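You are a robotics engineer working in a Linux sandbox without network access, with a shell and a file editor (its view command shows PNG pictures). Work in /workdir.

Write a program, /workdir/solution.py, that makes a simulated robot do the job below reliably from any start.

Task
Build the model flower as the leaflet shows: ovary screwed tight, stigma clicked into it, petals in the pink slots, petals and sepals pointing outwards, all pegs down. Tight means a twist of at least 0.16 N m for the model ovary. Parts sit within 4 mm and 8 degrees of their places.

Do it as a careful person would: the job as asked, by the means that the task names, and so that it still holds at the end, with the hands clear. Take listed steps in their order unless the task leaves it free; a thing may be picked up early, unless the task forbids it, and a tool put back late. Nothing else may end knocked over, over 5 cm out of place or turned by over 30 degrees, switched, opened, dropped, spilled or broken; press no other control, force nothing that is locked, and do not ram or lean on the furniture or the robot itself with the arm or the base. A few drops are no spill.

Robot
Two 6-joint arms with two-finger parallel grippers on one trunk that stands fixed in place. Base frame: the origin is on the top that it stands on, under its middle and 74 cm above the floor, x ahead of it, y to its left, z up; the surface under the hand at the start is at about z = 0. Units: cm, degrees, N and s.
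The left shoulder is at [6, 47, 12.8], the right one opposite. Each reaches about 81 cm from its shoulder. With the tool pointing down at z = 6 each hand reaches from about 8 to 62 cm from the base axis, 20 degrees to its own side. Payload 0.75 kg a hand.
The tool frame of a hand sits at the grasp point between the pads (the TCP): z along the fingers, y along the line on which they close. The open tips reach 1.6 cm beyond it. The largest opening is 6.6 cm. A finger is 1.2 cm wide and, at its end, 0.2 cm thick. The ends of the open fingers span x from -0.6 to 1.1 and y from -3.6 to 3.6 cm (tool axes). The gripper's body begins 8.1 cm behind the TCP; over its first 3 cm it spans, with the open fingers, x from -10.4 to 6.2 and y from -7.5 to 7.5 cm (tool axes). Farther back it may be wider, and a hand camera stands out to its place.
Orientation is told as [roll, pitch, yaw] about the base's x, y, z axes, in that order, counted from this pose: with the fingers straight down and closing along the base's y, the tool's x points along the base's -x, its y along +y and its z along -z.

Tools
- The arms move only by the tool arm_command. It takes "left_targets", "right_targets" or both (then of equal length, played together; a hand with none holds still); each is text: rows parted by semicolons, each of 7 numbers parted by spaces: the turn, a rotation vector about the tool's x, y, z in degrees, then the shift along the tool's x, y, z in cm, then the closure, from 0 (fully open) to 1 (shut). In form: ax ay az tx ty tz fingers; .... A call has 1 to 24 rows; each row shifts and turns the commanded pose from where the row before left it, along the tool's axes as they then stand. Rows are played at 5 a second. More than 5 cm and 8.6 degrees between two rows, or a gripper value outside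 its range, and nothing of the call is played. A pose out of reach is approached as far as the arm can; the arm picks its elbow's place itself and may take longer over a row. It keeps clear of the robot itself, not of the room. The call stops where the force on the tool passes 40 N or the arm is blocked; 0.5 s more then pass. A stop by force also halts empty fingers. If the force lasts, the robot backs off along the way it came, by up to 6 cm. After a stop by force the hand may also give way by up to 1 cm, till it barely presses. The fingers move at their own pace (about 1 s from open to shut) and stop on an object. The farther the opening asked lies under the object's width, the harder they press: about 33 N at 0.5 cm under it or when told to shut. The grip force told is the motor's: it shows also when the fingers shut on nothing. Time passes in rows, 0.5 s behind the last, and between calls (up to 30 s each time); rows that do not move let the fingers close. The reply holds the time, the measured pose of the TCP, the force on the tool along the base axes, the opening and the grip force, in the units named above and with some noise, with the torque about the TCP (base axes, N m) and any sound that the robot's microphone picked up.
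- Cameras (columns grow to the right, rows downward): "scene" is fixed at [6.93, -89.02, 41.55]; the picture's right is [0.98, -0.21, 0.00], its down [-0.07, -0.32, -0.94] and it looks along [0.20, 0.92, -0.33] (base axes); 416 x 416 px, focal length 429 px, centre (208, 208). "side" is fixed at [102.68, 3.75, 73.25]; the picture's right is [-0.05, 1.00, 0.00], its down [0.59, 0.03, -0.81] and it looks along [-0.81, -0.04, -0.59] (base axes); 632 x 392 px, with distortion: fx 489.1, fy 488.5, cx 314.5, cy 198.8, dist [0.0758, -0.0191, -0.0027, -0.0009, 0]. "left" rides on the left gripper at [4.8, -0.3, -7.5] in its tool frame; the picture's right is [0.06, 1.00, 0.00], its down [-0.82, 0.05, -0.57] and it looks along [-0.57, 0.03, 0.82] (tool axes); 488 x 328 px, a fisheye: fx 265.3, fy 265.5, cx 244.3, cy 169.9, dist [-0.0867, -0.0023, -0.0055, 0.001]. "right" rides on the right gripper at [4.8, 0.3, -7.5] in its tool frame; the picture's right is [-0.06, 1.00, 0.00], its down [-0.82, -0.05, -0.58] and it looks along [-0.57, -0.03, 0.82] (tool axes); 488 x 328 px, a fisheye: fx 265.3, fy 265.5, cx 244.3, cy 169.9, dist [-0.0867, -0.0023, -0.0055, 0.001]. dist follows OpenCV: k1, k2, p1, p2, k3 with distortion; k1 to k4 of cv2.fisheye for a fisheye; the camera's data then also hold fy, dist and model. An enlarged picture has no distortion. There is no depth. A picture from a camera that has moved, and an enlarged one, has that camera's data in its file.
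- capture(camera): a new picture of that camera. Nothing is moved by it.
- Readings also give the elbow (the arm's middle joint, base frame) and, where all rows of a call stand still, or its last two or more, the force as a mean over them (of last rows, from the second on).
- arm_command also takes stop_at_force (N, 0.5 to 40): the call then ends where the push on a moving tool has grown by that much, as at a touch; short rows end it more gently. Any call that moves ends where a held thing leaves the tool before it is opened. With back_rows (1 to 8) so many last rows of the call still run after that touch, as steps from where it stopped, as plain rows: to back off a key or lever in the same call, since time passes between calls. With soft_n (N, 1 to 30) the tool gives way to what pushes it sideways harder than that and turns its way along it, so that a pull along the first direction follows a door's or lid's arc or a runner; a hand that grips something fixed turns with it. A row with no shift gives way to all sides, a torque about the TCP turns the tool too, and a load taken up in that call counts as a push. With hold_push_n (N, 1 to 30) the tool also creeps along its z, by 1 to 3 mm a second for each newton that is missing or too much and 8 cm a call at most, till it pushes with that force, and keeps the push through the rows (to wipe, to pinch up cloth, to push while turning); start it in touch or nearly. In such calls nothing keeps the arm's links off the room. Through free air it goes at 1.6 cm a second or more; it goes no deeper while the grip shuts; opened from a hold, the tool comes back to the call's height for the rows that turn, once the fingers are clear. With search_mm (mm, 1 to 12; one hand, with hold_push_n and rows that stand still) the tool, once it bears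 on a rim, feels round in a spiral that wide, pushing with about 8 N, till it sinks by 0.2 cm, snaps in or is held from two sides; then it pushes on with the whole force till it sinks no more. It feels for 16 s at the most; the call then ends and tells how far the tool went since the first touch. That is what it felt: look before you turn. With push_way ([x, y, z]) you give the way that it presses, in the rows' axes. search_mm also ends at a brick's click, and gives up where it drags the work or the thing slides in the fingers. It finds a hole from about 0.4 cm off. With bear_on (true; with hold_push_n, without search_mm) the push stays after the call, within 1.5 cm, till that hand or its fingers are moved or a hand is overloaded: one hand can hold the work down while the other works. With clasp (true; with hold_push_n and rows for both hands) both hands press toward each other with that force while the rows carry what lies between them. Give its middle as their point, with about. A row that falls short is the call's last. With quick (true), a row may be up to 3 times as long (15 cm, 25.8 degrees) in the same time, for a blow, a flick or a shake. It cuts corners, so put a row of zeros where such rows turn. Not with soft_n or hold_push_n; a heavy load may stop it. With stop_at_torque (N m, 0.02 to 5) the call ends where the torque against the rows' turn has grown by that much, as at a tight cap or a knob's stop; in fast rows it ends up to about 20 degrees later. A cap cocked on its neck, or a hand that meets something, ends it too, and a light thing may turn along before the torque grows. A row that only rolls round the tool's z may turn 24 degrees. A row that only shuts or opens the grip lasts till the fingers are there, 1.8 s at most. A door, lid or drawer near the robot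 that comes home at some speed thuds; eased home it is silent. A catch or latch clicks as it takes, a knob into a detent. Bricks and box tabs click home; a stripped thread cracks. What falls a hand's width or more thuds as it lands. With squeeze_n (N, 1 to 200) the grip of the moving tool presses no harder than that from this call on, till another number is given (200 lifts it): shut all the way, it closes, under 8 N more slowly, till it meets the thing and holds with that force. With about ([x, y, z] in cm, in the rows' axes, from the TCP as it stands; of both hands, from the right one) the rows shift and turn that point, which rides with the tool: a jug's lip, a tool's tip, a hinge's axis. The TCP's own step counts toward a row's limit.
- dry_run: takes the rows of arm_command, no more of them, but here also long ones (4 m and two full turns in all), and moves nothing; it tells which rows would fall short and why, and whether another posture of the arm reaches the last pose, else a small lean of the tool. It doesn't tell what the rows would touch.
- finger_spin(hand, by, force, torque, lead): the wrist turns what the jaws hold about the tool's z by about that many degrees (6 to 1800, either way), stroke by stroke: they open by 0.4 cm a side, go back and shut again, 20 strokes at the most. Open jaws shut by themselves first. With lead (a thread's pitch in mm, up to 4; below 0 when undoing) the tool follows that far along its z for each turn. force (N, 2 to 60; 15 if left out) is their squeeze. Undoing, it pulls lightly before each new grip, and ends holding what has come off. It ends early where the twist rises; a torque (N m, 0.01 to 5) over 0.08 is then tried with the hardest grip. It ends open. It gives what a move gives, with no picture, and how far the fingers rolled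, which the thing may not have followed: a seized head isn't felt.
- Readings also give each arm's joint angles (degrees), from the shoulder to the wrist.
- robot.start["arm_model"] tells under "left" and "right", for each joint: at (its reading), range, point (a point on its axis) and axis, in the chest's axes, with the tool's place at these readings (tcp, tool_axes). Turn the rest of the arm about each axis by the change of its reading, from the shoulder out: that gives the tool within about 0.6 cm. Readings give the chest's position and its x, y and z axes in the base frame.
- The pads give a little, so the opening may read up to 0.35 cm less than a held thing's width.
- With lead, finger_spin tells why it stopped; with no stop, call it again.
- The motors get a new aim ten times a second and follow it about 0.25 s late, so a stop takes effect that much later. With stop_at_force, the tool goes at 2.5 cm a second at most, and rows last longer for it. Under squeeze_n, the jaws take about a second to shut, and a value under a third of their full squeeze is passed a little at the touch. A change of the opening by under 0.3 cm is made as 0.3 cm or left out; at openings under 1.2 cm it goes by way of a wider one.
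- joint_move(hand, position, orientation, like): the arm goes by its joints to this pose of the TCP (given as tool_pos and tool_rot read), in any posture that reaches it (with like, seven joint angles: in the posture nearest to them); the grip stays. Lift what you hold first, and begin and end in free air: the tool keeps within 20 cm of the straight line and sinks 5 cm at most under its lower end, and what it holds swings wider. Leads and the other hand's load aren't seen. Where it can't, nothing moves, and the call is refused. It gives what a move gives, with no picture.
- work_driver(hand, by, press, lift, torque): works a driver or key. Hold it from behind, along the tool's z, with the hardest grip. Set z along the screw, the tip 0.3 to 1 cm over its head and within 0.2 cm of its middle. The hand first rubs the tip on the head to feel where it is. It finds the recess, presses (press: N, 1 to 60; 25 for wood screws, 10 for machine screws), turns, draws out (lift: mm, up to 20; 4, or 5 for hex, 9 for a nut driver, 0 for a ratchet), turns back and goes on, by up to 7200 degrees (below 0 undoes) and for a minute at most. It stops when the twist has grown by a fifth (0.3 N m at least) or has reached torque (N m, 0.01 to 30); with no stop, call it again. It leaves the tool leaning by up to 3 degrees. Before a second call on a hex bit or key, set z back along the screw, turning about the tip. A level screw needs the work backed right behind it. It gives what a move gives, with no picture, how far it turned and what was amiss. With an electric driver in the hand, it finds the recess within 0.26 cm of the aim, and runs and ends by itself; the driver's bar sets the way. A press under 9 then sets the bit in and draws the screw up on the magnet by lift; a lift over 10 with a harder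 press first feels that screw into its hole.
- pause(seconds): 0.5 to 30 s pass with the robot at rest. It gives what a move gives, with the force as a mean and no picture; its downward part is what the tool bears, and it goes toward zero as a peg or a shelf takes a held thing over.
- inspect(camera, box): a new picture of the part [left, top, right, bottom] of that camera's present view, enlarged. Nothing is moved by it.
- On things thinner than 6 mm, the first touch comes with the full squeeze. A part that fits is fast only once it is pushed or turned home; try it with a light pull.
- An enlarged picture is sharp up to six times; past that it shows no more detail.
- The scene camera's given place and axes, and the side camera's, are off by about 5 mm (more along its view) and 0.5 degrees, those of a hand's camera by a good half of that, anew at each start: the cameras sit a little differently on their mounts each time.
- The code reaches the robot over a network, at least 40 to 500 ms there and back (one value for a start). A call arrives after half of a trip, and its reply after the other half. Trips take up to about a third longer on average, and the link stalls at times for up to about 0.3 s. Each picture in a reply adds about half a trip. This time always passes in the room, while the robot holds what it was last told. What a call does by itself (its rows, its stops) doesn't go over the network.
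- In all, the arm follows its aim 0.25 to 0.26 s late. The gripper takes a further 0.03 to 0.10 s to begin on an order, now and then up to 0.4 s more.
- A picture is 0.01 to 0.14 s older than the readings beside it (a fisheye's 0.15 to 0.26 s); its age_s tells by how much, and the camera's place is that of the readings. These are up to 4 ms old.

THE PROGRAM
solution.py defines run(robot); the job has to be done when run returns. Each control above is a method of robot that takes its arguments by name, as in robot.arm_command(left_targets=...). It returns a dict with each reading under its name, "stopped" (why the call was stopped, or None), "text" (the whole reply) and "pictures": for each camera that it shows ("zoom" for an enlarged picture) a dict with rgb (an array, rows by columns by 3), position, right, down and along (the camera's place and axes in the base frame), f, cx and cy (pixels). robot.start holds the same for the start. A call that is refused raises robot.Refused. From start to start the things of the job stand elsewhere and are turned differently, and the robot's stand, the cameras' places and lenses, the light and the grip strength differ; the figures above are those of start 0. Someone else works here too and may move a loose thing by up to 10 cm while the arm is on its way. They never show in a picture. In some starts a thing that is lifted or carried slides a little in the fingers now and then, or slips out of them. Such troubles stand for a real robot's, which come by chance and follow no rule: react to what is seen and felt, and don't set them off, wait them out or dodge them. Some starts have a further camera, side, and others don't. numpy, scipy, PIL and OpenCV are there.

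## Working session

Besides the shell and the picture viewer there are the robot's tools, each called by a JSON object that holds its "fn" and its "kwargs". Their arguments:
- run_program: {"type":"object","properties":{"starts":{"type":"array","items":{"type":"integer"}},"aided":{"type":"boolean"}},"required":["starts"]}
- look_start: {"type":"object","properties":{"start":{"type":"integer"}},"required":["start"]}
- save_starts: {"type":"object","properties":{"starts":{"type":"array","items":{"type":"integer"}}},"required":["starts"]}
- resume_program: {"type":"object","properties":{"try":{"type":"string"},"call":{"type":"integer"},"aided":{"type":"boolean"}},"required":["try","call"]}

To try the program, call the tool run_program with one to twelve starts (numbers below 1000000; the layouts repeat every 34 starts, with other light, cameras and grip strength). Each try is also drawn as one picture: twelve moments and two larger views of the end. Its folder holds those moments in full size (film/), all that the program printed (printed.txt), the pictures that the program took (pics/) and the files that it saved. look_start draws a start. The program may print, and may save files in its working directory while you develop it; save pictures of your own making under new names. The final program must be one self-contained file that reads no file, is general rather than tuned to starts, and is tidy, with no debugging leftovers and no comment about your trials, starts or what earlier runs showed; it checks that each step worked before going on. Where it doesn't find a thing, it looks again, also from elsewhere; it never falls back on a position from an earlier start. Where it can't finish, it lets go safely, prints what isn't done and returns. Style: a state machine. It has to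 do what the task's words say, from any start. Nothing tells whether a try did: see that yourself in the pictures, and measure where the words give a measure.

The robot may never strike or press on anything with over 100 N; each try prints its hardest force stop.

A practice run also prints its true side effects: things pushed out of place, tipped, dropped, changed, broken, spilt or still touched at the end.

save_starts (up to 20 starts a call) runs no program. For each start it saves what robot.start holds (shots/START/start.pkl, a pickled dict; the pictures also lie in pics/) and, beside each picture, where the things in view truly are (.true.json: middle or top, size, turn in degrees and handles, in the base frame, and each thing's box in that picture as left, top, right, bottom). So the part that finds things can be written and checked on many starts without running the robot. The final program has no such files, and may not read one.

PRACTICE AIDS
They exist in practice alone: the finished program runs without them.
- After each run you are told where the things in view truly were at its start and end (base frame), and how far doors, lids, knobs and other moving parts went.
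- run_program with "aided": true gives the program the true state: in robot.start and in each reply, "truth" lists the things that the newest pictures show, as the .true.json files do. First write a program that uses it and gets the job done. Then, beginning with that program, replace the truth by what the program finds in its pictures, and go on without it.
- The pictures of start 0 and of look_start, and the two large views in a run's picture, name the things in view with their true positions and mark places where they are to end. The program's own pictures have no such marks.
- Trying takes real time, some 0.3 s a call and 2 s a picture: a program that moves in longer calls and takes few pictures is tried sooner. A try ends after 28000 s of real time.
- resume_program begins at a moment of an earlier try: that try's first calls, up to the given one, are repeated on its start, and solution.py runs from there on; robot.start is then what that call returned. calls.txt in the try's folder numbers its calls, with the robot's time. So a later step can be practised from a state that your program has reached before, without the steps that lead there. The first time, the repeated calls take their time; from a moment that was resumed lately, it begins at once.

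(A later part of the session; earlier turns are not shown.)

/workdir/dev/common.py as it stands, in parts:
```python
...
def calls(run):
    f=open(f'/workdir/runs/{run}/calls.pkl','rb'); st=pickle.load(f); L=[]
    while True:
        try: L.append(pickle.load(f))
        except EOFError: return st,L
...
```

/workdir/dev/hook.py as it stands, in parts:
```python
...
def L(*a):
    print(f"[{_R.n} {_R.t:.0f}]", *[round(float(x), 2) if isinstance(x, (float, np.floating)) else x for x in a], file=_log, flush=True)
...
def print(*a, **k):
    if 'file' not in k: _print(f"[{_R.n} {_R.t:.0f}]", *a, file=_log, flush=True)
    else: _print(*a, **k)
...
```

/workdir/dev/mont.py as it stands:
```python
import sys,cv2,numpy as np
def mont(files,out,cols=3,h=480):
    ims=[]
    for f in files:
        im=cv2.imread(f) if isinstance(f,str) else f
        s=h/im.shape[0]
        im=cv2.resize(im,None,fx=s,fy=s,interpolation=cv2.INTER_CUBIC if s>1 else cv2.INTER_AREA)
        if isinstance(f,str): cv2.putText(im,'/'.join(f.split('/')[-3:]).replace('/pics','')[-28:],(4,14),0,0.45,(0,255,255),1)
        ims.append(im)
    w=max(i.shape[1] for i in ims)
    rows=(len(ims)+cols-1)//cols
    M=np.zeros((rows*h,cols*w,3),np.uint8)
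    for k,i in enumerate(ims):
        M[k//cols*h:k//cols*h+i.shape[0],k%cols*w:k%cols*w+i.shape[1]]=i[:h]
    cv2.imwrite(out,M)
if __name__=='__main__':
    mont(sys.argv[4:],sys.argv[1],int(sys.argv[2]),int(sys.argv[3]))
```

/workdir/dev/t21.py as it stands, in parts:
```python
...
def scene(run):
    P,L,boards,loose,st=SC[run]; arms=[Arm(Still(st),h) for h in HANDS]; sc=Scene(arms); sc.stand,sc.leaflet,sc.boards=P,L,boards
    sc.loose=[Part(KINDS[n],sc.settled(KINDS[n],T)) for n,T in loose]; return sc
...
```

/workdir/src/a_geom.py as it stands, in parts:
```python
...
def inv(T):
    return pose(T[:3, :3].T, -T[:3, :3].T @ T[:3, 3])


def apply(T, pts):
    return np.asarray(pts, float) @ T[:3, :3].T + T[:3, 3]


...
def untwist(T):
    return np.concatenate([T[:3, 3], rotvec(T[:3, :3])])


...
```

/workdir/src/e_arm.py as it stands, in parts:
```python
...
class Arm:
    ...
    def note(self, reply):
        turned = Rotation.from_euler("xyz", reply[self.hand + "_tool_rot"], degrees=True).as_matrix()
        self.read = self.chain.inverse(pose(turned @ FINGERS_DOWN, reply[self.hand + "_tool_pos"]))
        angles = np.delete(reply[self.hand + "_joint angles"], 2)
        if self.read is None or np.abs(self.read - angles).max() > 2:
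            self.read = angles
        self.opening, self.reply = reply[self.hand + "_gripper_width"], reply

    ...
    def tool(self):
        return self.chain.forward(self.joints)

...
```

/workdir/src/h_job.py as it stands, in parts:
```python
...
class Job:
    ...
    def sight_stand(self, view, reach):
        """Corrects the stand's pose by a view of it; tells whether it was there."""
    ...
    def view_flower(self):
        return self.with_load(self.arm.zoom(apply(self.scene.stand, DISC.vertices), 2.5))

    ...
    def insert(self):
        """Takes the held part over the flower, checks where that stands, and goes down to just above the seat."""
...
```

```bash
cd /workdir; cat src/d_vision.py
```

```text
# ---------------------------------------------------------------- pictures

def step(x, width):
    return 0.5 + 0.5 * np.tanh(x / width)


MAT_CHROMA = np.array([-0.19, -0.08])
TINTS = {
    "green": lambda u, v, light: step(-0.48 - 0.6 * u - v, 0.06) * step(-0.17 + 0.2 * v - u, 0.03),
    "leaf": lambda u, v, light: step(-0.48 - 0.6 * u - v, 0.06) * step(-0.02 + 0.1 * v - u, 0.04),
    "lime": lambda u, v, light: step(-0.36 - v, 0.06) * step(u + 0.18 - 0.2 * v, 0.03) * step(0.02 - u, 0.04),
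    "pink": lambda u, v, light: step(u - 0.17, 0.05) * step(v + 0.12 - 0.15 * u, 0.04),
    "orange": lambda u, v, light: step(u - 0.45, 0.05) * step(-0.38 - v, 0.06),
    "yellow": lambda u, v, light: step(-0.68 - v, 0.08) * step(u + 0.02, 0.04) * step(0.48 - u, 0.05),
    "cream": lambda u, v, light: step(u + 0.08, 0.03) * step(0.14 - u, 0.03) * step(v + 0.28, 0.05),
    "wood": lambda u, v, light: step(u - 0.08, 0.04) * step(0.48 - u, 0.05) * step(-0.15 - v, 0.04)
    * step(v + 0.65, 0.06),
    "paper": lambda u, v, light: step(u + 0.11, 0.02) * step(0.1 - u, 0.03) * step(v + 0.14, 0.03)
    * step(light - 62, 6),
    "dark": lambda u, v, light: step(u + 0.14, 0.03) * step(0.16 - u, 0.04) * step(v + 0.16, 0.04)
    * step(85 - light, 10),
}


def chroma(rgb):
    logs = np.log(rgb + 6)
    return logs[..., 0] - logs[..., 1], logs[..., 2] - logs[..., 1]


def lens_matrix(picture):
    return np.array([[picture["f"], 0, picture["cx"] - 0.5], [0, picture["fy"], picture["cy"] - 0.5], [0, 0, 1]])


def straightened(picture, f=340, width=900, height=560):
    """A fisheye picture as a pinhole camera would have taken it."""
    pinhole = dict(f=f, fy=f, cx=width / 2, cy=height / 2)
    maps = cv2.fisheye.initUndistortRectifyMap(lens_matrix(picture), np.array(picture["dist"]), np.eye(3),
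                                               lens_matrix(pinhole), (width, height), cv2.CV_32FC1)
    return dict(pinhole, rgb=cv2.remap(picture["rgb"], *maps, cv2.INTER_CUBIC))


def sample(image, px):
    return cv2.remap(image, np.ascontiguousarray(px, np.float32), None, cv2.INTER_LINEAR)


class View:
    """A pinhole picture, the place of its camera, and the fingers that stand in its way."""

    def __init__(self, picture, place, cast, blockers=()):
        self.f, self.middle = picture["f"], np.array([picture["cx"], picture["cy"]]) - 0.5
        self.place, self.cast, self.blockers = place, cast, list(blockers)
        self.image = cv2.GaussianBlur(picture["rgb"].astype(np.float32), (0, 0), 0.9)
        self.size = np.array(self.image.shape[1::-1])
        self.masks = {}

    def tint(self, name):
        if name not in self.masks:
            u, v = chroma(self.image)
            self.masks[name] = TINTS[name](u - self.cast[0], v - self.cast[1], self.image[..., 1]).astype(np.float32)
        return self.masks[name]

    def mat_cast(self):
        """How far the commonest colour on the table, which is the mat's, lies from its usual one."""
        px = self.project(grid(np.arange(4, 46, 0.7), np.arange(-52, 52, 0.7), [0]).reshape(-1, 3))
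        cols, rows = px[self.inside(px)].astype(int).T
        colours = self.image[rows, cols][~self.silhouette(self.blockers, 10)[rows, cols]]
        casts = np.column_stack(chroma(colours[colours.sum(1) > 60])) - MAT_CHROMA
        casts = casts[np.linalg.norm(casts, axis=1) < 0.36]
        if len(casts) < 100:
            return self.cast
        tree = cKDTree(casts)
        peak = casts[tree.query_ball_point(casts, 0.04, return_length=True).argmax()]
        return np.median(casts[tree.query_ball_point(peak, 0.08)], axis=0)

    def pixels(self, local):
        return self.middle + self.f * local[..., :2] / np.maximum(local[..., 2:], 0.3)

    def project(self, pts):
        return self.pixels(apply(inv(self.place), pts))

    def scale(self, point):
        """Pixels to a centimetre at this point."""
        return self.f / max(3.0, apply(inv(self.place), point)[2])

    def inside(self, px, margin=2):
        return ((px >= margin) & (px < self.size - 1 - margin)).all(-1)

    def triangles(self, things):
        """Pixels and depths of the corners of the faces that the posed shapes turn to the camera."""
        found = [np.zeros((0, 3, 3))]
        for shape, T in things:
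            local = inv(self.place) @ T
            corners = apply(local, shape.vertices)[shape.faces[shape.facing(inv(local)[:3, 3])]]
            found.append(corners[corners[..., 2].min(1) > 0.3])
        corners = np.vstack(found)
        return self.pixels(corners), corners[..., 2]

    def silhouette(self, things, grow=0):
        mask = np.zeros(self.image.shape[:2], np.uint8)
        for corners in np.round(self.triangles(things)[0] * 8).astype(np.int32):
            cv2.fillConvexPoly(mask, corners, 1, shift=3)
        return cv2.dilate(mask, np.ones((2 * grow + 1, 2 * grow + 1), np.uint8)) > 0


def nearest_face(px, corners, depths):
    """Depth of the nearest of the triangles at each pixel, or a large number."""
    close = ((corners.max(1) > px.min(0, initial=1e9)) & (corners.min(1) < px.max(0, initial=-1e9))).all(1)
    a, b, c = corners[close].transpose(1, 0, 2)
    depths = depths[close]
    area = (b - a)[:, 0] * (c - a)[:, 1] - (b - a)[:, 1] * (c - a)[:, 0]
    area = np.where(np.abs(area) < 1e-6, 1e-6, area)
    dx, dy = px[:, :1] - a[:, 0], px[:, 1:] - a[:, 1]
    s = (dx * (c - a)[:, 1] - dy * (c - a)[:, 0]) / area
    t = (dy * (b - a)[:, 0] - dx * (b - a)[:, 1]) / area
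    near = (1 - s - t) / depths[:, 0] + s / depths[:, 1] + t / depths[:, 2]
    return 1 / np.where((s >= 0) & (t >= 0) & (s + t <= 1), near, 1e-3).max(1, initial=1e-3)


class Outline:
    """Points on the visible edges of a shape, with their outward directions in the picture."""

    def __init__(self, view, shape, T, hiding, count=160, creases=False):
        local = inv(view.place) @ T
        px = view.pixels(apply(local, shape.vertices))
        front = shape.facing(inv(local)[:3, 3])[shape.edge_faces]
        rim = front[:, 0] != front[:, 1]
        chosen = np.flatnonzero(rim | (creases & shape.crease & front.all(1)))
        if not len(chosen):
            chosen = np.arange(len(shape.edges))
        a, b = shape.edges[chosen].T
        lengths = np.minimum(np.linalg.norm(px[b] - px[a], axis=1), 600) + 1e-6
        ends = np.cumsum(lengths)
        at = (np.arange(count) + 0.5) * ends[-1] / count
        k = np.searchsorted(ends, at)
        part, edge, a, b = 1 - (ends[k] - at) / lengths[k], chosen[k], a[k], b[k]
        points = shape.vertices[a] + part[:, None] * (shape.vertices[b] - shape.vertices[a])
        seen = apply(local, points)
        spots = view.pixels(seen)
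        normals = unit(px[b] - px[a])[:, ::-1] * [1, -1]
        apex = px[shape.edge_apex[edge, np.where(front[edge, 0], 0, 1)]]
        normals *= np.where(((apex - px[a]) * normals).sum(1) > 0, -1, 1)[:, None]
        behind = nearest_face(spots + normals * np.where(rim[edge], 1.5, 0)[:, None], *view.triangles([(shape, T)]))
        outer = behind > 500
        keep = outer | (behind > seen[:, 2] + np.where(rim[edge], 0.25, -0.03))
        self.whole = outer.sum()
        keep &= view.inside(spots, 4) & (seen[:, 2] > 2)
        margin = normals * (1.5 + 0.06 * view.f / np.maximum(seen[:, 2:], 2))
        for side in (margin, -margin):
            keep[keep] = nearest_face((spots + side)[keep], *hiding) > seen[keep, 2] - 0.3
        self.points, self.spots, self.normals, self.outer = points[keep], spots[keep], normals[keep], outer[keep]
        self.tints = np.array(shape.tints)[shape.edge_loft[edge[keep]]]


def find_edges(view, spots, normals, tints, reach, outer=True):
    """Offset along each normal to the likeliest border of the tint, and how clear that border is (0 to 1)."""
    half = int(reach) + 4
    along = np.arange(-half, half + 1)
    lines = spots[:, None] + along[None, :, None] * normals[:, None]
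    colours = sample(view.image, lines)
    own = np.zeros(lines.shape[:2], np.float32)
    for name in set(tints):
        own[tints == name] = sample(view.tint(name), lines[tints == name])
    slope = np.linalg.norm(colours[:, 2:] - colours[:, :-2], axis=2)
    contrast = slope / (colours[:, 1:-1].mean(2) + 25)
    here, before, after = slope[:, 3:-3], slope[:, 2:-4], slope[:, 4:-2]
    inner, outside = np.maximum(own[:, 1:-7], own[:, 2:-6]), np.minimum(own[:, 7:-1], own[:, 6:-2])
    apart = np.where(np.reshape(outer, (-1, 1)), 1 - 0.6 * outside, 0.6)
    clear = np.tanh(np.maximum(contrast[:, 3:-3] - 0.025, 0) / 0.13) * inner * apart
    clear *= (here >= before) & (here > after)
    best = (clear * np.exp(-0.5 * (along[4:-4] / max(reach * 0.75, 1.5)) ** 2)).argmax(1)
    rows = np.arange(len(spots))
    bend = np.minimum(before - 2 * here + after, -1e-3)[rows, best]
    return along[4:-4][best] + np.clip(0.5 * (before - after)[rows, best] / bend, -0.5, 0.5), clear[rows, best]


def edge_jacobian(view, T, points, normals):
    """Change of each point's pixel along its normal with a small twist of the thing, in the thing's axes."""
    local = inv(view.place) @ T
    seen = apply(local, points)
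    grad = np.column_stack([normals, -(normals * seen[:, :2]).sum(1) / seen[:, 2]]) * (view.f / seen[:, 2:])
    grad = grad @ local[:3, :3]
    return np.hstack([grad, np.cross(points, grad) * math.pi / 180])


class Fit:
    """The pose of a rigid group of shapes that best suits the edges in some views.

    reach: how far off the guess may be, in cm. doubt: the guess's spread along and about the axes of the pivot.
    others: posed shapes that may hide this one. riders: the like, but carried by it and posed in its axes.
    play: how far the views may disagree with each other, in cm.
    The result has the share of the outline that is visible (seen) and the share of that on edges (quality).
    """

    def __init__(self, shapes, guess, views, reach, doubt=(1, 1, 1, 20, 20, 20), others=(), riders=(), play=0.0,
                 pivot=np.eye(4), steps=9):
        self.shapes, self.views, self.pose, self.riders, self.pivot = shapes, views, guess, riders, pivot
        self.hiding = [view.triangles([*others, *view.blockers]) for view in views]
        self.slips = np.zeros((len(views), 2))
        prior = np.diag(1 / np.concatenate([doubt, np.full(self.slips.size, play + 1e-4)]) ** 2)
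        for k in range(steps):
            H, g = self.measure(reach * (0.04 / reach) ** (max(0, k - 1) / (steps - 2)))
            state = np.concatenate([untwist(inv(guess @ pivot) @ self.pose @ pivot), self.slips.ravel()])
            change = np.linalg.solve(H + prior, g - prior @ state)
            self.pose = self.pose @ pivot @ twist(change[:6]) @ inv(pivot)
            self.slips += change[6:].reshape(-1, 2)
        self.measure(0.04)

    def measure(self, reach):
        """Normal equations from the edges within reach of the outline."""
        size = 6 + self.slips.size
        H, g, hits, visible, whole = np.zeros((size, size)), np.zeros(size), 0, 0, 0
        riders = [(shape, self.pose @ T) for shape, T in self.riders]
        hiding = [[np.vstack(pair) for pair in zip(fixed, view.triangles(riders))]
                  for fixed, view in zip(self.hiding, self.views)]
        for (i, view), shape in itertools.product(enumerate(self.views), self.shapes):
            scale = view.scale(apply(self.pose, shape.centre))
            pixels = max(2.0, reach * scale)
            outline = Outline(view, shape, self.pose, hiding[i], creases=reach < 0.15)
            whole += outline.whole
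            if len(outline.spots) < 4:
                continue
            spots = outline.spots + self.slips[i] * scale
            offsets, clear = find_edges(view, spots, outline.normals, outline.tints, pixels, outline.outer)
            J = np.zeros((len(spots), size))
            J[:, :6] = edge_jacobian(view, self.pose @ self.pivot, apply(inv(self.pivot), outline.points),
                                     outline.normals)
            J[:, 6 + 2 * i:8 + 2 * i] = outline.normals * scale
            weights = 0.4 * clear / (max(0.7, pixels / 3) ** 2 + offsets ** 2)
            H += J.T @ (J * weights[:, None])
            g += J.T @ (weights * offsets)
            hits += (outline.outer & (clear > 0.08) & (np.abs(offsets) < 1 + 0.02 * scale)).sum()
            visible += outline.outer.sum()
        self.quality, self.seen = hits / max(visible, 20), visible / max(whole, 1)
        return H, g


class Looks:
    """What a kind of thing looks like, and the ways in which it usually lies.

    tints: the first is the one to look for. ups: directions of the thing that may point up.
    grain: the step of the search in cm. level: the thing stands level at a known height, and may carry riders.
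    """

    def __init__(self, shapes, tints, ups, yaws, grain, level=False, riders=()):
        self.shapes, self.grain, self.level, self.riders, self.patches = shapes, grain, level, riders, {}
        pieces = [*((shape, np.eye(4)) for shape in shapes), *riders]
        for tint in tints:
            points, normals = [], []
            for shape, T in pieces:
                if tint in shape.tints:
                    spots, faces = shape.surface(150 // len(tints) * (3 if level and shape in shapes else 1), tint)
                    kept = shape.normals[faces, 2] > (0.8 if level else -2)
                    points.append(apply(T, spots[kept]))
                    normals.append(shape.normals[faces[kept]] @ T[:3, :3].T)
            self.patches[tint] = np.vstack(points), np.vstack(normals)
        points = self.patches[tints[0]][0]
        self.anchor = points.mean(0)
        self.size = np.linalg.norm(points - self.anchor, axis=1).mean()
        self.usual = self.turns(ups, yaws)

    @staticmethod
    def turns(ups, yaws):
        return np.array([rot_z(yaw) @ frame(up, EX + 0.01 * EY)[:3, :3].T for up in ups for yaw in yaws])


class Search:
    """Finds things of one kind that the views show and that are not among the known posed shapes."""

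    def __init__(self, looks, views, known):
        self.looks, self.views, self.known = looks, views, list(known)
        self.evidence = []
        for view in views:
            free = ~view.silhouette(view.blockers, 4) & (view.image.sum(2) > 10)
            self.evidence.append({tint: (2 * view.tint(tint) - 1) * free for tint in looks.patches})
        self.explain([(shape, T) for shape, T in known if shape is not BOARD])

    def explain(self, things):
        for view, maps in zip(self.views, self.evidence):
            covered = view.silhouette(things, 2)
            for values in maps.values():
                values[covered] = 0

    def finds(self, space, turns, tries=12):
        """Yields a fit for each find; space is a grid of the points where the thing may be."""
        space = space.reshape(len(space), -1, 3)
        spots = [view.project(space) for view in self.views]
        untried = np.ones(space.shape[:2], np.float32)
        for _ in range(tries):
            votes = 0
            for view, maps, px in zip(self.views, self.evidence, spots):
                blur = min(0.3 * self.looks.size, 0.6) * view.scale(space.mean((0, 1)))
                vote = sample(cv2.GaussianBlur(next(iter(maps.values())), (0, 0), blur), px)
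                votes = votes + np.minimum(vote, 1.5 * vote)
            votes *= untried
            if votes.max() < min(1.0, 0.3 * len(self.views)):
                return
            likely = space[votes > 0.35 * votes.max()]
            seed = peak = space[np.unravel_index(votes.argmax(), votes.shape)]
            for _ in range(6):
                seed = likely[np.linalg.norm(likely - seed, axis=1) < 1.5 * self.looks.size].mean(0)
            fit = self.fit_at(seed, turns)
            untried[np.linalg.norm(space - peak, axis=2) < 0.7 * self.looks.size] = 0
            if fit.quality > 0.62:
                things = [(shape, fit.pose) for shape in self.looks.shapes]
                self.known += things
                self.explain(things)
                yield fit

    def guesses(self, seed, turns):
        """Poses near the seed that cover most of the thing's tints, the best first."""
        looks = self.looks
        steps = np.arange(-4, 5) * looks.grain
        offsets = grid(steps, steps, [0] if looks.level else steps).reshape(-1, 3)
        places = seed + offsets[np.linalg.norm(offsets, axis=1) < 4.3 * looks.grain]
        scores = np.zeros((len(turns), len(places)))
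        for view, maps in zip(self.views, self.evidence):
            centres = view.project(places).astype(np.float32)[:, None]
            toward = unit(view.place[:3, 3] - seed)
            for tint, (points, normals) in looks.patches.items():
                values = cv2.GaussianBlur(maps[tint], (0, 0), 0.3 * looks.grain * view.scale(seed))
                for k, R in enumerate(turns):
                    areas = normals @ (toward @ R)
                    spots = view.project(seed + (points - looks.anchor)[areas > 0] @ R.T) - view.project(seed)
                    scores[k] += sample(values, centres + spots.astype(np.float32)) @ areas[areas > 0]
        return [pose(turns[k], places[scores[k].argmax()] - turns[k] @ looks.anchor)
                for k in np.argsort(-scores.max(1))]

    def fit_at(self, seed, turns, count=8):
        views = [view for view in self.views if view.inside(view.project(seed), 8)]
        doubt = (2, 2, 1, 4, 4, 10) if self.looks.level else (1, 1, 1, 20, 20, 20)
        fits, starts = [], []
        for guess in self.guesses(seed, turns):
            if all(gap(guess, other)[1] > 22 for other in starts):
                starts.append(guess)
                fits.append(Fit(self.looks.shapes, guess, views, 1.5 * self.looks.grain, doubt, self.known,
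                                self.looks.riders, 0.25 if len(views) > 1 else 0))
                if len(fits) == count or fits[-1].quality > 0.9:
                    break
        return max(fits, key=lambda fit: fit.quality)


def find_leaflet(views):
    """Pose of the middle of the leaflet's foot, where mat and paper meet; None if it is not seen."""
    corner, cell = np.array([30, -50, 0]), 0.25
    ground = corner + cell * grid(np.arange(180), np.arange(400), [0])[:, :, 0]
    paper = 0
    for view in views:
        free = ~view.silhouette(view.blockers, 8) & (view.image.sum(2) > 10)
        paper = paper + sample((2 * view.tint("paper") - 1) * free, view.project(ground))
    places = grid(np.arange(42, 62, 0.5), np.arange(-18, 19, 1.5), [0]).reshape(-1, 3)
    probes = grid([0.6, -0.6], np.arange(-20, 21, 2), [0]).reshape(2, -1, 3)
    options = []
    for yaw in range(-20, 21, 2):
        beyond, before = (sample(np.clip(paper, -1, 1), ((places[:, None] + row - corner) / cell)[..., 1::-1])
                          for row in probes @ rot_z(yaw).T)
        scores = (beyond - before).mean(1)
        options.append((scores.max(), pose(rot_z(yaw), places[scores.argmax()])))
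    score, foot = max(options, key=lambda option: option[0])
    return foot if score > 0.8 else None
```

```bash
cd /workdir; cat dev/hook.py dev/build.sh dev/resume.py dev/e7.py dev/common.py; ls dev runs
```

```text
# ---- development hook (not part of the final program)
import pickle as _pickle, time as _time, base64 as _b64, traceback as _tb
np.set_printoptions(precision=2, suppress=True, linewidth=170)
_log = open('log.txt', 'w')
def L(*a):
    print(f"[{_R.n} {_R.t:.0f}]", *[round(float(x), 2) if isinstance(x, (float, np.floating)) else x for x in a], file=_log, flush=True)
class Rec:
    def __init__(s, robot):
        global _R; _R = s
        s._r = robot; s.start = robot.start; s.Refused = robot.Refused; s.truth = robot.start.get('truth')
        s._f = open('calls.pkl', 'wb'); _pickle.dump(robot.start, s._f); s.t = 0; s.n = 0; s.npic = 0
    def __getattr__(s, name):
        def call(**kw):
            s.n += 1
            try: o = getattr(s._r, name)(**kw)
            except s.Refused as e:
                _pickle.dump((name, kw, str(e)), s._f); s._f.flush(); raise
            _pickle.dump((name, kw, o), s._f); s._f.flush(); s.t = o.get('t', s.t); s.truth = o.get('truth', s.truth)
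            s.npic += name in ('capture', 'inspect')
            txt = o.get('text', '')
            for line in txt.splitlines():
                if 'sound' in line.lower() or 'heard' in line.lower(): L('SOUND', line)
            if o.get('stopped'): L('STOPPED', o['stopped'])
            return o
        return call
def _overlay(v, things, others=(), text=''):
    im = np.clip(v.image, 0, 255).astype(np.uint8)[..., ::-1].copy(); hid = v.triangles([*others, *v.blockers])
    for S, T in things:
        o = Outline(v, S, T, hid, 240, True)
        if len(o.spots) < 3: continue
        d, c = find_edges(v, o.spots, o.normals, o.tints, 2, o.outer)
        for s, cc, ou in zip(o.spots, c, o.outer):
            cv2.circle(im, tuple(np.round(s * 4).astype(int).tolist()), 3, ((255, 255, 255) if cc > .08 else (0, 0, 255)) if ou else (255, 200, 0), -1, cv2.LINE_AA, 2)
    cv2.putText(im, text, (4, 16), 0, .5, (0, 255, 255)); return im
_last = {}
_Fit_init = Fit.__init__
def _fit_init(s, shapes, guess, views, reach, doubt=(1, 1, 1, 20, 20, 20), others=(), riders=(), *a, **k):
    _Fit_init(s, shapes, guess, views, reach, doubt, others, riders, *a, **k); _last['fits'] = _last.get('fits', [])[-12:] + [(s, guess, others, list(views[0].blockers) if views else [])]
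Fit.__init__ = _fit_init
def _sight(name):
    f = getattr(Job, name)
    def g(s, *a, **k):
        _last['fits'] = []; o = f(s, *a, **k)
        if _last['fits']:
            fit, guess, others, blockers = max(_last['fits'], key=lambda x: x[0].quality); v = fit.views[0]
            L('   ', name, 'pic', _R.npic, f'q {fit.quality:.2f} seen {fit.seen:.2f} n{len(_last["fits"])}', untwist(inv(_last['fits'][0][1] @ fit.pivot) @ fit.pose @ fit.pivot))
            keep = v.blockers; v.blockers = blockers
            cv2.imwrite(f'o{_R.npic:03d}_{name[6:]}.jpg', _overlay(v, [(S, fit.pose) for S in fit.shapes], [*others, *((S, fit.pose @ T) for S, T in fit.riders)], f'{_R.npic} {name} {fit.quality:.2f}')); v.blockers = keep
        return o
    setattr(Job, name, g)
for _n in dir(Job):
    if _n.startswith('sight_'): _sight(_n)
_trim = Arm.trim
def _trim2(s, T, point, bounds, *a, **k):
    n = _R.n; e = s.miss(s.joints, T, point); o = _trim(s, T, point, bounds, *a, **k)
    L('    trim', _R.n - n, o, e, '->', s.miss(s.joints, T, point)); return o
Arm.trim = _trim2
def _gname(g): return f"{azimuth(g.tool[:3,1])-90:.0f}/{angle_between(g.tool[:3,2],-EZ):.0f}"
def _dump(job):
    K = lambda p: (p.kind.name, p.pose, p.failures, p.moves)
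    d = dict(arms={a.hand: {k: v for k, v in a.__dict__.items() if k not in ('robot', 'reply', 'lens')} for a in job.arms}, lens={a.hand: {k: (v if k != 'rgb' else v.shape) for k, v in a.lens.items()} for a in job.arms},
             scene=(job.scene.stand, job.scene.leaflet, job.scene.boards, [K(p) for p in job.scene.loose], [K(p) for p in job.scene.fitted]),
             job={k: v for k, v in job.__dict__.items() if k not in ('robot', 'arms', 'scene', 'arm', 'parked', 'plan', 'visits', 'abandoned')}, arm=job.arm.hand, parked=[a.hand for a in job.parked], n=_R.n)
    for a in d['arms'].values(): a['chain'] = dict(a['chain'].__dict__)
    p = job.plan
    d['plan'] = p and (K(p.part), p.pick.arm.hand, p.part.kind.grasps.index(p.pick.grasp), p.pick.tool, None if p.seat is None else [s is p.seat for s in p.part.kind.seats].index(True), p.spot)
    return d
def _load(robot, d):
    job = Job.__new__(Job); job.robot = robot; job.arms = []
    for h in HANDS:
        a = Arm.__new__(Arm); a.__dict__.update(d['arms'][h]); c = Chain.__new__(Chain); c.__dict__.update(a.chain); a.chain = c
        a.robot = robot; a.lens = dict(d['lens'][h]); a.lens['rgb'] = np.zeros(a.lens['rgb'], np.uint8); job.arms.append(a)
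    def P(t): p = Part(KINDS[t[0]], t[1]); p.failures, p.moves = t[2:]; return p
    A = {a.hand: a for a in job.arms}; sc = job.scene = Scene(job.arms); sc.stand, sc.leaflet, sc.boards = d['scene'][:3]; sc.loose = [P(t) for t in d['scene'][3]]; sc.fitted = [P(t) for t in d['scene'][4]]
    job.__dict__.update(d['job']); job.arm = A[d['arm']]; job.parked = {A[h] for h in d['parked']}; job.visits = collections.Counter(); job.abandoned = set(); job.plan = None
    if d['plan']:
        t, h, g, tool, seat, spot = d['plan']; part = next((p for p in sc.loose + sc.fitted if p.kind.name == t[0] and np.allclose(p.pose, t[1])), None) or P(t)
        job.plan = Plan(0, part, Move(0, A[h], part.kind.grasps[g], tool), None if seat is None else part.kind.seats[seat], spot)
    return job
def STOP(job, state): return False
def drive(job, state):
    sf = open('states.pkl', 'wb')
    while state is not None and not STOP(job, state):
        name = state.__name__; job.visits[name] += 1; _pickle.dump((name, _dump(job)), sf); sf.flush(); t0 = _time.process_time()
        L(name.upper(), *([job.plan.part.kind.name, job.plan.part.centre.round(1), job.plan.part.pose[2, :3].round(1), job.plan.pick.arm.hand, _gname(job.plan.pick.grasp), job.plan.cost, 'RELAY' if job.plan.seat is None else ''] if name == 'fetch' else []))
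        try: state = state()
        except (Stopped, job.robot.Refused) as trouble:
            L('interrupted:', trouble); print('interrupted:', trouble)
            state = job.recover if job.visits['recover'] < 15 else None
        if _time.process_time() - t0 > 4: L('  cpu', _time.process_time() - t0)
        if name == 'calibrate': L('  cal', job.scene.stand is not None and untwist(job.scene.stand), *[a.offsets for a in job.arms])
        if name == 'survey': L('  missing', {k.name: job.scene.missing(k) for k in KINDS.values() if job.scene.missing(k)}, 'boards', len(job.scene.boards), 'leaflet', job.scene.leaflet is not None)
        if name == 'fetch': L('    opening', job.arm.opening)
    _pickle.dump((state and state.__name__, _dump(job)), sf); sf.flush(); L('END')
    return state
_print = print
def print(*a, **k):
    if 'file' not in k: _print(f"[{_R.n} {_R.t:.0f}]", *a, file=_log, flush=True)
    else: _print(*a, **k)
RESUME = None
def run(robot):
    robot = Rec(robot)
    try:
        if RESUME is None: job = Job(robot); state = job.calibrate
        else:
            name, d = _pickle.loads(_b64.b64decode(RESUME)); job = _load(robot, d); state = getattr(job, name)
        AFTER(job, drive(job, state))
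    except Exception:
        L(_tb.format_exc()); raise
    finally: _print('t', _R.t, 'calls', _R.n, 'pics', _R.npic)
def AFTER(job, state): pass
#!/bin/bash
# build.sh            -> final program;  build.sh dev/x.py -> with hook and snippet
cd /workdir
if [ -n "$1" ]; then cat src/*.py dev/hook.py "$@" > solution.py; else cat src/*.py > solution.py; fi
python3 -c "import ast;ast.parse(open('solution.py').read())" && wc -l solution.py
"""resume.py RUN [index|name:k] -> writes dev/_resume.py and prints the call to resume from"""
import sys,pickle,base64
f=open(f'/workdir/runs/{sys.argv[1]}/states.pkl','rb'); S=[]
while True:
    try: S.append(pickle.load(f))
    except EOFError: break
if len(sys.argv)<3: print([(n,d['n']) for n,d in S]); sys.exit()
n,d=[s for s in S if s[0]==sys.argv[2] and (len(sys.argv)<4 or s[1]['n']==int(sys.argv[3]))][-1]
open('/workdir/dev/_resume.py','w').write('RESUME=%r\n'%base64.b64encode(pickle.dumps((sys.argv[4] if len(sys.argv)>4 else n,d))).decode()); print(n,'call',d['n'])
def STOP(job,state): return state.__name__=='tighten' or _R.t>600
import sys,os,pickle,glob,json,time
sys.path.insert(0,'/workdir/dev')
from mont import mont
for _f in sorted(glob.glob('/workdir/src/*.py')): exec(compile(open(_f).read(),_f,'exec'))
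np.set_printoptions(precision=3,suppress=True,linewidth=170)
DOWN=np.diag([-1.,1,-1])
def campose(p): 
    U,_,V=np.linalg.svd(np.column_stack([p['right'],p['down'],p['along']])); return pose(U@V,p['position'])
def toolcam(st,h):
    m=st['arm_model'][h]; U,_,V=np.linalg.svd(np.array(m['tool_axes']).T)
    return inv(pose(U@V,np.array(m['tcp'])+st['chest position']))@campose(st['pictures'][h])
def save(name,rgb): cv2.imwrite('/workdir/view/'+name+'.png',np.ascontiguousarray(rgb[...,::-1]))
def calls(run):
    f=open(f'/workdir/runs/{run}/calls.pkl','rb'); st=pickle.load(f); L=[]
    while True:
        try: L.append(pickle.load(f))
        except EOFError: return st,L
class Still:
    def __init__(s,st): s.start=st
def shots(run):
    """yield (arm, call name, picture) with the arm at its state"""
    st,L=calls(run); A={h:Arm(Still(st),h) for h in HANDS}
    for n,kw,o in L:
        if n in('capture','inspect'):
            p=list(o['pictures'].values())[0]; yield A[kw['camera']],n,(p if n=='inspect' else straightened(p)),st
        elif isinstance(o,dict) and 'left_tool_pos' in o:
            for a in A.values(): a.note(o)
def overlay(v,things,others=(),text='',crop=None):
    im=np.clip(v.image,0,255).astype(np.uint8)[...,::-1].copy(); hid=v.triangles([*others,*v.blockers]); P=[]
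    for S,T in things:
        o=Outline(v,S,T,hid,240,True)
        if len(o.spots)<3: continue
        d,c=find_edges(v,o.spots,o.normals,o.tints,2,o.outer); P.append(o.spots)
        for s,cc,dd,ou in zip(o.spots,c,d,o.outer):
            cv2.circle(im,tuple(np.round(s*4).astype(int).tolist()),3,((255,255,255) if cc>.08 else (0,0,255)) if ou else (255,200,0),-1,cv2.LINE_AA,2)
    if crop and P:
        P=np.vstack(P); m=(P.min(0)+P.max(0))/2; r=int((P.max(0)-P.min(0)).max()/2*crop+8); im=cv2.getRectSubPix(im,(2*r,2*r),tuple(m.tolist())); im=cv2.resize(im,(320,320),interpolation=cv2.INTER_CUBIC)
    cv2.putText(im,text,(4,16),0,.5,(0,255,255)); return im
def survey(run):
    """calibrated wide views of a 012 run: dict hand->views, stand, start"""
    P,C=pickle.load(open('/workdir/dev/cal.pkl','rb'))[run]; V={h:[] for h in HANDS}
    for k,(a,n,p,st) in enumerate(shots(run)):
        a.offsets,a.mount=C[a.hand]
        if n=='capture' and k: V[a.hand].append(a.view(p))
    return V,P,st
dev:
build.sh
cal.pkl
cal2.pkl
cal2.py
col1.py
common.py
disc1.py
disc2.py
discD.pkl
e1.py
e2.py
e3.py
e4.py
e5.py
e6.py
e7.py
explib.py
fingerV.pkl
fit.py
fit_finger.py
fit_leaf.py
fit_petal.py
fit_round.py
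fit_sepal.py
fit_stand.py
fr1.py
fr2.py
fr3.py
hook.py
kin1.py
looks.py
mont.py
obs.pkl
ortho.py
plot.py
resume.py
scenes.pkl
showlog.py
sight.pkl
src_old
summ.py
summ.txt
t1.py
t10.py
t11.py
t12.py
t13.py
t14.py
t15.py
t16.py
t17.py
t18.py
t19.py
t2.py
t20.py
t21.py
t3.py
t4.py
t5.py
t6.py
t7.py
t8.py
t9.py
tint1.py
views.py

runs:
002_start1
004_start0
005_start1
006_start10
006_start2
007_start2
008_start5
009_start5
009_start7
010_start5
010_start7
011_start2
011_start6
012_start0
012_start1
012_start10
012_start16
012_start19
012_start21
012_start24
012_start28
012_start3
012_start33
013_start10
013_start16
```

```bash
cd /workdir; cat runs/013_start10/log.txt | cut -c1-200; python3 dev/resume.py 013_start10; ls runs/013_start10 runs/013_start10/*/ | head -80; tail -5 runs/013_start10/calls.txt | cut -c1-250
```

```text
[0 0] CALIBRATE
[30 42]   cal [27.75  0.31 11.2   0.    0.   60.78] [ 0.37 -0.02 -0.12  0.37 -2.04  0.95] [-0.56  0.04  0.12 -0.82  0.78 -1.19]
[30 42] SURVEY
[51 73]   cpu 16.31
[51 73]   missing {} boards 2 leaflet True
[51 73] CHOOSE
[51 73] FETCH ovary [43.4 18.2  3.8] [ 1.  0. -0.] left 0/45 5.91 RELAY
[54 91]     sight_part pic 24 q 0.88 seen 1.00 n1 [-0.14 -0.13 -0.11 -0.47 -1.64 -2.15]
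[55 93]     trim 0 True [ 0.21  0.06  0.09  0.55 -0.13 -0.27] -> [ 0.21  0.06  0.09  0.55 -0.13 -0.27]
[56 94]     trim 0 True [ 0.08  0.1  -0.02  0.28 -0.09 -0.02] -> [ 0.08  0.1  -0.02  0.28 -0.09 -0.02]
[58 97]     opening 3.5
[58 97] CARRY
[59 97]     sight_held pic 25 q 0.69 seen 0.92 n1 [-0.21  0.    0.14  0.14  2.87  0.25]
[59 97] LAY_DOWN
[62 104]     trim 1 True [-0.08 -0.   -0.33  0.04  0.37  0.48] -> [-0.1  -0.03 -0.09 -0.7   0.87  0.19]
[64 107] CHOOSE
[64 107] FETCH ovary [12.1  8.   2.2] [0. 0. 1.] left 0/0 0.0 
[66 111]     sight_part pic 26 q 0.89 seen 1.00 n1 [-0.13 -0.14 -0.07 -0.27  0.99 -0.5 ]
[67 113]     trim 0 True [ 0.08 -0.1   0.07  0.13  0.12 -0.09] -> [ 0.08 -0.1   0.07  0.13  0.12 -0.09]
[68 114]     trim 0 True [ 0.05  0.12 -0.02  0.27  0.1  -0.11] -> [ 0.05  0.12 -0.02  0.27  0.1  -0.11]
[70 118]     opening 3.45
[70 118] CARRY
[71 118]     sight_held pic 27 q 0.90 seen 1.00 n1 [0.01 0.02 0.03 0.27 1.32 0.35]
[71 118] INSERT
[73 123]     sight_stand pic 28 q 0.95 seen 0.75 n1 [ 0.02  0.02 -0.04 -0.53 -0.17 -0.03]
[73 123] ALIGN
[75 124]     sight_held pic 29 q 0.98 seen 1.00 n1 [ 0.02 -0.01 -0.03  0.09 -0.02  0.06]
[75 124]     sight_stand pic 29 q 0.92 seen 0.74 n1 [ 0.    0.02 -0.02 -0.1  -0.14  0.08]
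[76 125]     trim 1 True [-0.01 -0.04 -0.3  -0.42 -0.12  0.33] -> [-0.05  0.01 -0.27 -0.27  0.04  0.23]
[76 125] SEAT
[77 127] ovary seated [0.07 0.01 0.39]
[77 127] END
[('calibrate', 0), ('survey', 30), ('choose', 51), ('fetch', 51), ('carry', 58), ('lay_down', 59), ('choose', 64), ('fetch', 64), ('carry', 70), ('insert', 71), ('align', 73), ('seat', 76), ('tighten', 77)]
runs/013_start10:
calls.pkl
calls.txt
film
film.png
log.txt
o024_part.jpg
o025_held.jpg
o026_part.jpg
o027_held.jpg
o028_stand.jpg
o029_held.jpg
o029_stand.jpg
pics
printed.txt
solution.py
states.pkl

runs/013_start10/film/:
00_0s.png
01_13s.png
02_19s.png
03_30s.png
04_36s.png
05_49s.png
06_62s.png
07_88s.png
08_94s.png
09_107s.png
10_113s.png
11_127s.png

runs/013_start10/pics/:
000_left.json
000_left.png
000_right.json
000_right.png
000_scene.json
000_scene.png
000_side.json
000_side.png
006_right.json
006_right.png
008_zoom.json
008_zoom.png
010_zoom.json
010_zoom.png
013_zoom.json
013_zoom.png
015_zoom.json
015_zoom.png
018_zoom.json
018_zoom.png
020_zoom.json
020_zoom.png
024_zoom.json
024_zoom.png
026_zoom.json
026_zoom.png
029_zoom.json
029_zoom.png
032_zoom.json
032_zoom.png
034_zoom.json
034_zoom.png
037_zoom.json
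037_zoom.png
039_left.json
039_left.png
041_left.json
041_left.png
044_left.json
044_left.png
046_left.json
046_left.png
048_left.json
048_left.png
052_right.json
052_right.png
054_right.json
73 122.9 s inspect
74 124.4 s arm_command
75 124.5 s inspect
76 125.4 s arm_command
77 127.2 s arm_command
```

View /workdir/start0/pics/000_side.png

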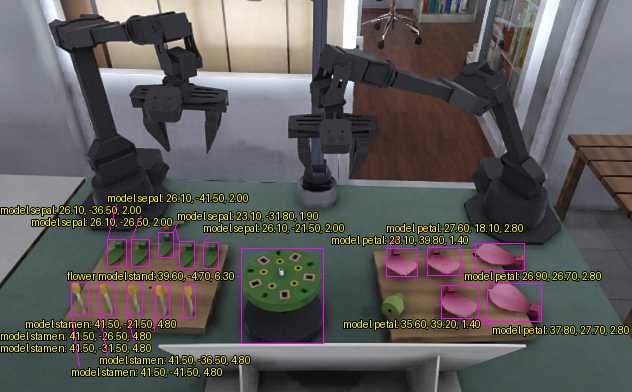

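```bash
cd /workdir; cat > dev/e8.py <<'EOF'
def STOP(job,state): return state.__name__=='tighten'
def show(job,tag):
    a=job.arm; r=a.reply; h=a.hand
    p=apply(inv(job.scene.stand)@a.tool@job.held,[0,0,0])
    L(tag,'foot',p,'tool',untwist(inv(job.scene.stand)@a.tool)[:3],'q',a.joints,'open',a.opening,'F',r[h+'_wrist_force'],'T',r[h+'_torque'],'ff',r[h+'_finger_force'])
def AFTER(job,state):
    a=job.arm; R=job.robot
    a.note(R.pause(seconds=0.5)); show(job,'start'); L(a.reply['text'])
    for k in range(4):
        a.note(R.finger_spin(hand=a.hand,by=360,force=12,torque=0.2,lead=1.5)); show(job,'spin'); L(a.reply['text'].split('\n')[0:3], [k for k in a.reply if k not in R.start])
        if k==0: L(a.reply['text'])
        v=job.view_flower(); b=job.scene.stand; job.held_=job.held; job.sight_stand(v,0.7); L('stand',untwist(job.scene.stand))
EOF
python3 dev/resume.py 013_start10 tighten; dev/build.sh dev/_resume.py dev/e8.py
```

```text
tighten call 77
1850 solution.py
```

{"fn": "resume_program", "kwargs": {"try": "013_start10", "call": 77}}

```text
start 10: the program ran to its end; ended at 415 s after 9 calls; force stops 0; side effects: bloom stand is still touched; picture: runs/014_start10/film.png
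truly, at the start (base frame, cm): flower model stand middle [27.4, 0.6, 6.3], turned -65.0 degrees; model petal middle [29.9, 36.0, 2.8], turned -95.0 degrees; model sepal middle [29.9, -21.1, 2.0], turned -96.0 degrees; model stamen middle [45.2, -22.7, 4.8], turned -96.0 degrees; model petal middle [29.2, 27.4, 2.8], turned -95.0 degrees; model sepal middle [29.4, -26.1, 2.0], turned -96.0 degrees; model stamen middle [44.7, -27.6, 4.8], turned -96.0 degrees; model petal middle [28.5, 18.9, 2.8], turned -95.0 degrees; model sepal middle [18.6, -32.3, 0.9], turned -165.0 degrees; model stamen middle [44.2, -32.6, 4.8], turned -96.0 degrees; model petal middle [45.3, 38.9, 1.4], turned -172.0 degrees; model sepal middle [28.3, -36.0, 2.0], turned -96.0 degrees; model stamen middle [43.7, -37.6, 4.8], turned -96.0 degrees; model petal middle [40.2, 26.5, 2.8], turned -95.0 degrees; model sepal middle [27.8, -41.0, 2.0], turned -96.0 degrees; model stamen middle [43.2, -42.6, 4.8], turned -96.0 degrees
truly, at the end (base frame, cm): flower model stand middle [27.4, 0.6, 6.3], turned -65.0 degrees; model petal middle [29.9, 36.0, 2.8], turned -95.0 degrees; model sepal middle [29.9, -21.1, 2.0], turned -96.0 degrees; model stamen middle [45.2, -22.7, 4.8], turned -96.0 degrees; model petal middle [29.2, 27.4, 2.8], turned -95.0 degrees; model sepal middle [29.4, -26.1, 2.0], turned -96.0 degrees; model stamen middle [44.7, -27.6, 4.8], turned -96.0 degrees; model petal middle [28.5, 18.9, 2.8], turned -95.0 degrees; model sepal middle [18.6, -32.3, 0.9], turned -165.0 degrees; model stamen middle [44.2, -32.6, 4.8], turned -96.0 degrees; model petal middle [45.3, 38.9, 1.4], turned -172.0 degrees; model sepal middle [28.3, -36.0, 2.0], turned -96.0 degrees; model stamen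 middle [43.7, -37.6, 4.8], turned -96.0 degrees; model petal middle [40.2, 26.5, 2.8], turned -95.0 degrees; model sepal middle [27.8, -41.0, 2.0], turned -96.0 degrees; model stamen middle [43.2, -42.6, 4.8], turned -96.0 degrees
t 414.9 calls 9 pics 4
```

```bash
cd /workdir; cat runs/014_start10/log.txt | cut -c1-420; ls runs/014_start10
```

```text
[0 0] END
[1 128] start foot [ 0.06 -0.02  0.4 ] tool [-0.03  0.19  2.93] q [  65.03   34.36   56.01    0.44   91.13 -128.64] open 3.45 F [-2.5, 5.4, 0.4] T [-0.17, 0.0, 0.02] ff 29.4
[1 128] t: 128.3
left_tool_pos: [27.62, 1.29, 14.02]
left_tool_rot: [-2.8, -2.4, 165.8]
left_wrist_force: [-2.5, 5.4, 0.4]
left_mean force: [-2.36, 6.15, 0.34]
left_torque: [-0.17, 0.0, 0.02]
left_gripper_width: 3.45
left_finger_force: 29.4
left_joint angles: [64.7, 34.3, 0.0, 56.2, 0.0, 93.2, -129.7]
left_elbow: [15.31, 27.29, 34.2]
right_tool_pos: [24.03, -43.55, 26.96]
right_tool_rot: [1.2, -0.8, -0.9]
right_wrist_force: [0.7, -1.1, -0.7]
right_mean force: [0.0, -0.17, 0.0]
right_torque: [0.0, 0.0, 0.07]
right_gripper_width: 6.6
right_finger_force: 0.1
right_joint angles: [9.7, -33.2, 0.0, 112.1, 1.0, 100.1, 10.7]
right_elbow: [-5.3, -48.89, 41.2]
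chest position: [-0.0, -0.0, 12.82]
chest axes: [[1.0, 0.0, 0.0], [0.0, 1.0, 0.0], [0.0, 0.0, 1.0]]
[2 193] spin foot [ 0.04  0.13 -0.7 ] tool [0.16 0.28 1.82] q [  65.02   34.73   57.49    0.16   90.13 -174.12] open 6.6 F [0.2, -0.4, -0.3] T [-0.04, -0.01, 0.03] ff 0.0
[2 193] ['t: 192.9', 'left_tool_pos: [27.64, 1.5, 12.93]', 'left_tool_rot: [-0.6, -4.5, 120.3]'] ['left_mean force', 'right_mean force', 'fingers rolled', 'strokes']
[2 193] t: 192.9
left_tool_pos: [27.64, 1.5, 12.93]
left_tool_rot: [-0.6, -4.5, 120.3]
left_wrist_force: [0.2, -0.4, -0.3]
left_mean force: [0.64, -1.46, -0.52]
left_torque: [-0.04, -0.01, 0.03]
left_gripper_width: 6.6
left_finger_force: 0.0
left_joint angles: [64.6, 34.7, 0.0, 57.6, -0.2, 92.2, -175.2]
left_elbow: [15.39, 27.09, 34.09]
right_tool_pos: [24.0, -43.56, 26.98]
right_tool_rot: [1.2, -0.9, -1.0]
right_wrist_force: [-0.6, 0.6, 1.1]
right_mean force: [0.1, -0.12, -0.07]
right_torque: [-0.01, 0.02, 0.01]
right_gripper_width: 6.6
right_finger_force: 0.0
right_joint angles: [9.7, -33.2, 0.0, 112.1, 1.0, 100.1, 10.9]
right_elbow: [-5.3, -48.89, 41.2]
chest position: [-0.0, -0.0, 12.82]
chest axes: [[1.0, 0.0, 0.0], [0.0, 1.0, 0.0], [0.0, 0.0, 1.0]]
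fingers rolled: 62.0
strokes: 3
[3 193]     sight_stand pic 1 q 0.92 seen 0.86 n1 [ 0.02  0.04 -0.01 -0.08  0.28 -0.12]
[3 193] stand [27.71  0.38 11.13 -0.63 -0.39 60.71]
[4 284] spin foot [ 0.44 -0.29 -0.66] tool [ 0.51 -0.11  1.87] q [  64.88   34.71   57.44   -0.95   89.99 -174.1 ] open 6.59 F [3.5, -4.8, 2.6] T [0.03, 0.04, 0.05] ff 0.0
[4 284] ['t: 284.1', 'left_tool_pos: [28.13, 1.66, 12.97]', 'left_tool_rot: [-1.7, -4.2, 120.5]'] ['left_mean force', 'right_mean force', 'fingers rolled', 'strokes']
[5 284]     sight_stand pic 2 q 0.90 seen 0.82 n1 [ 0.02  0.    0.02 -0.07 -0.01 -0.11]
[5 284] stand [27.72  0.39 11.16 -0.68 -0.44 60.6 ]
[6 348] spin foot [ 0.07  0.11 -0.66] tool [0.13 0.3  1.87] q [  65.64   34.4    57.96   -1.36   89.83 -174.15] open 6.56 F [1.5, -4.2, 2.4] T [0.03, 0.01, -0.01] ff 0.1
[6 348] ['t: 347.5', 'left_tool_pos: [27.6, 1.55, 12.99]', 'left_tool_rot: [-2.1, -4.2, 119.7]'] ['left_mean force', 'right_mean force', 'fingers rolled', 'strokes']
[7 348]     sight_stand pic 3 q 0.93 seen 0.86 n1 [-0.01  0.01 -0.    0.07  0.07 -0.  ]
[7 348] stand [27.7   0.39 11.15 -0.66 -0.34 60.6 ]
[8 415] spin foot [ 0.13  0.34 -0.64] tool [0.17 0.52 1.89] q [  65.79   34.15   58.37   -1.43   89.97 -174.2 ] open 6.59 F [-0.6, 0.7, 0.1] T [0.04, -0.03, 0.0] ff 0.0
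[8 415] ['t: 414.9', 'left_tool_pos: [27.42, 1.69, 13.01]', 'left_tool_rot: [-2.2, -4.5, 119.5]'] ['left_mean force', 'right_mean force', 'fingers rolled', 'strokes']
[9 415]     sight_stand pic 4 q 0.91 seen 0.87 n1 [-0.02  0.02 -0.02  0.05  0.03 -0.01]
[9 415] stand [27.68  0.39 11.13 -0.63 -0.28 60.59]
calls.pkl
calls.txt
film
film.png
log.txt
o001_stand.jpg
o002_stand.jpg
o003_stand.jpg
o004_stand.jpg
pics
printed.txt
solution.py
states.pkl
```

```bash
cd /workdir; python3 - <<'EOF'
import sys; sys.path.insert(0,'dev')
from common import *
st,L=calls('014_start10')
for n,kw,o in L:
    if n=='finger_spin': print(kw,{k:v for k,v in o.items() if k in('stopped','fingers rolled','strokes','t')}, o['text'].split('\n')[-4:])
EOF
python3 dev/mont.py view/m.png 3 380 runs/014_start10/o00[1-4]_stand.jpg runs/014_start10/film/11* ; cat runs/014_start10/printed.txt; cat runs/014_start10/calls.txt | tail -12
```

```text
{'hand': 'left', 'by': 360, 'force': 12, 'torque': 0.2, 'lead': 1.5} {'stopped': None, 't': 192.9, 'fingers rolled': 62.0, 'strokes': 3} ['chest position: [-0.0, -0.0, 12.82]', 'chest axes: [[1.0, 0.0, 0.0], [0.0, 1.0, 0.0], [0.0, 0.0, 1.0]]', 'fingers rolled: 62.0', 'strokes: 3']
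{'hand': 'left', 'by': 360, 'force': 12, 'torque': 0.2, 'lead': 1.5} {'stopped': None, 't': 284.1, 'fingers rolled': 175.0, 'strokes': 6} ['chest position: [-0.0, -0.0, 12.82]', 'chest axes: [[1.0, 0.0, 0.0], [0.0, 1.0, 0.0], [0.0, 0.0, 1.0]]', 'fingers rolled: 175.0', 'strokes: 6']
{'hand': 'left', 'by': 360, 'force': 12, 'torque': 0.2, 'lead': 1.5} {'stopped': None, 't': 347.5, 'fingers rolled': 3.0, 'strokes': 3} ['chest position: [-0.0, -0.0, 12.82]', 'chest axes: [[1.0, 0.0, 0.0], [0.0, 1.0, 0.0], [0.0, 0.0, 1.0]]', 'fingers rolled: 3.0', 'strokes: 3']
{'hand': 'left', 'by': 360, 'force': 12, 'torque': 0.2, 'lead': 1.5} {'stopped': None, 't': 414.9, 'fingers rolled': 3.0, 'strokes': 3} ['chest position: [-0.0, -0.0, 12.82]', 'chest axes: [[1.0, 0.0, 0.0], [0.0, 1.0, 0.0], [0.0, 0.0, 1.0]]', 'fingers rolled: 3.0', 'strokes: 3']
t 414.9 calls 9 pics 4
75 124.5 s inspect
76 125.4 s arm_command
77 127.2 s arm_command
78 128.3 s pause
79 192.9 s finger_spin
80 193.0 s inspect
81 284.1 s finger_spin
82 284.1 s inspect
83 347.5 s finger_spin
84 347.6 s inspect
85 414.9 s finger_spin
86 415.0 s inspect
```

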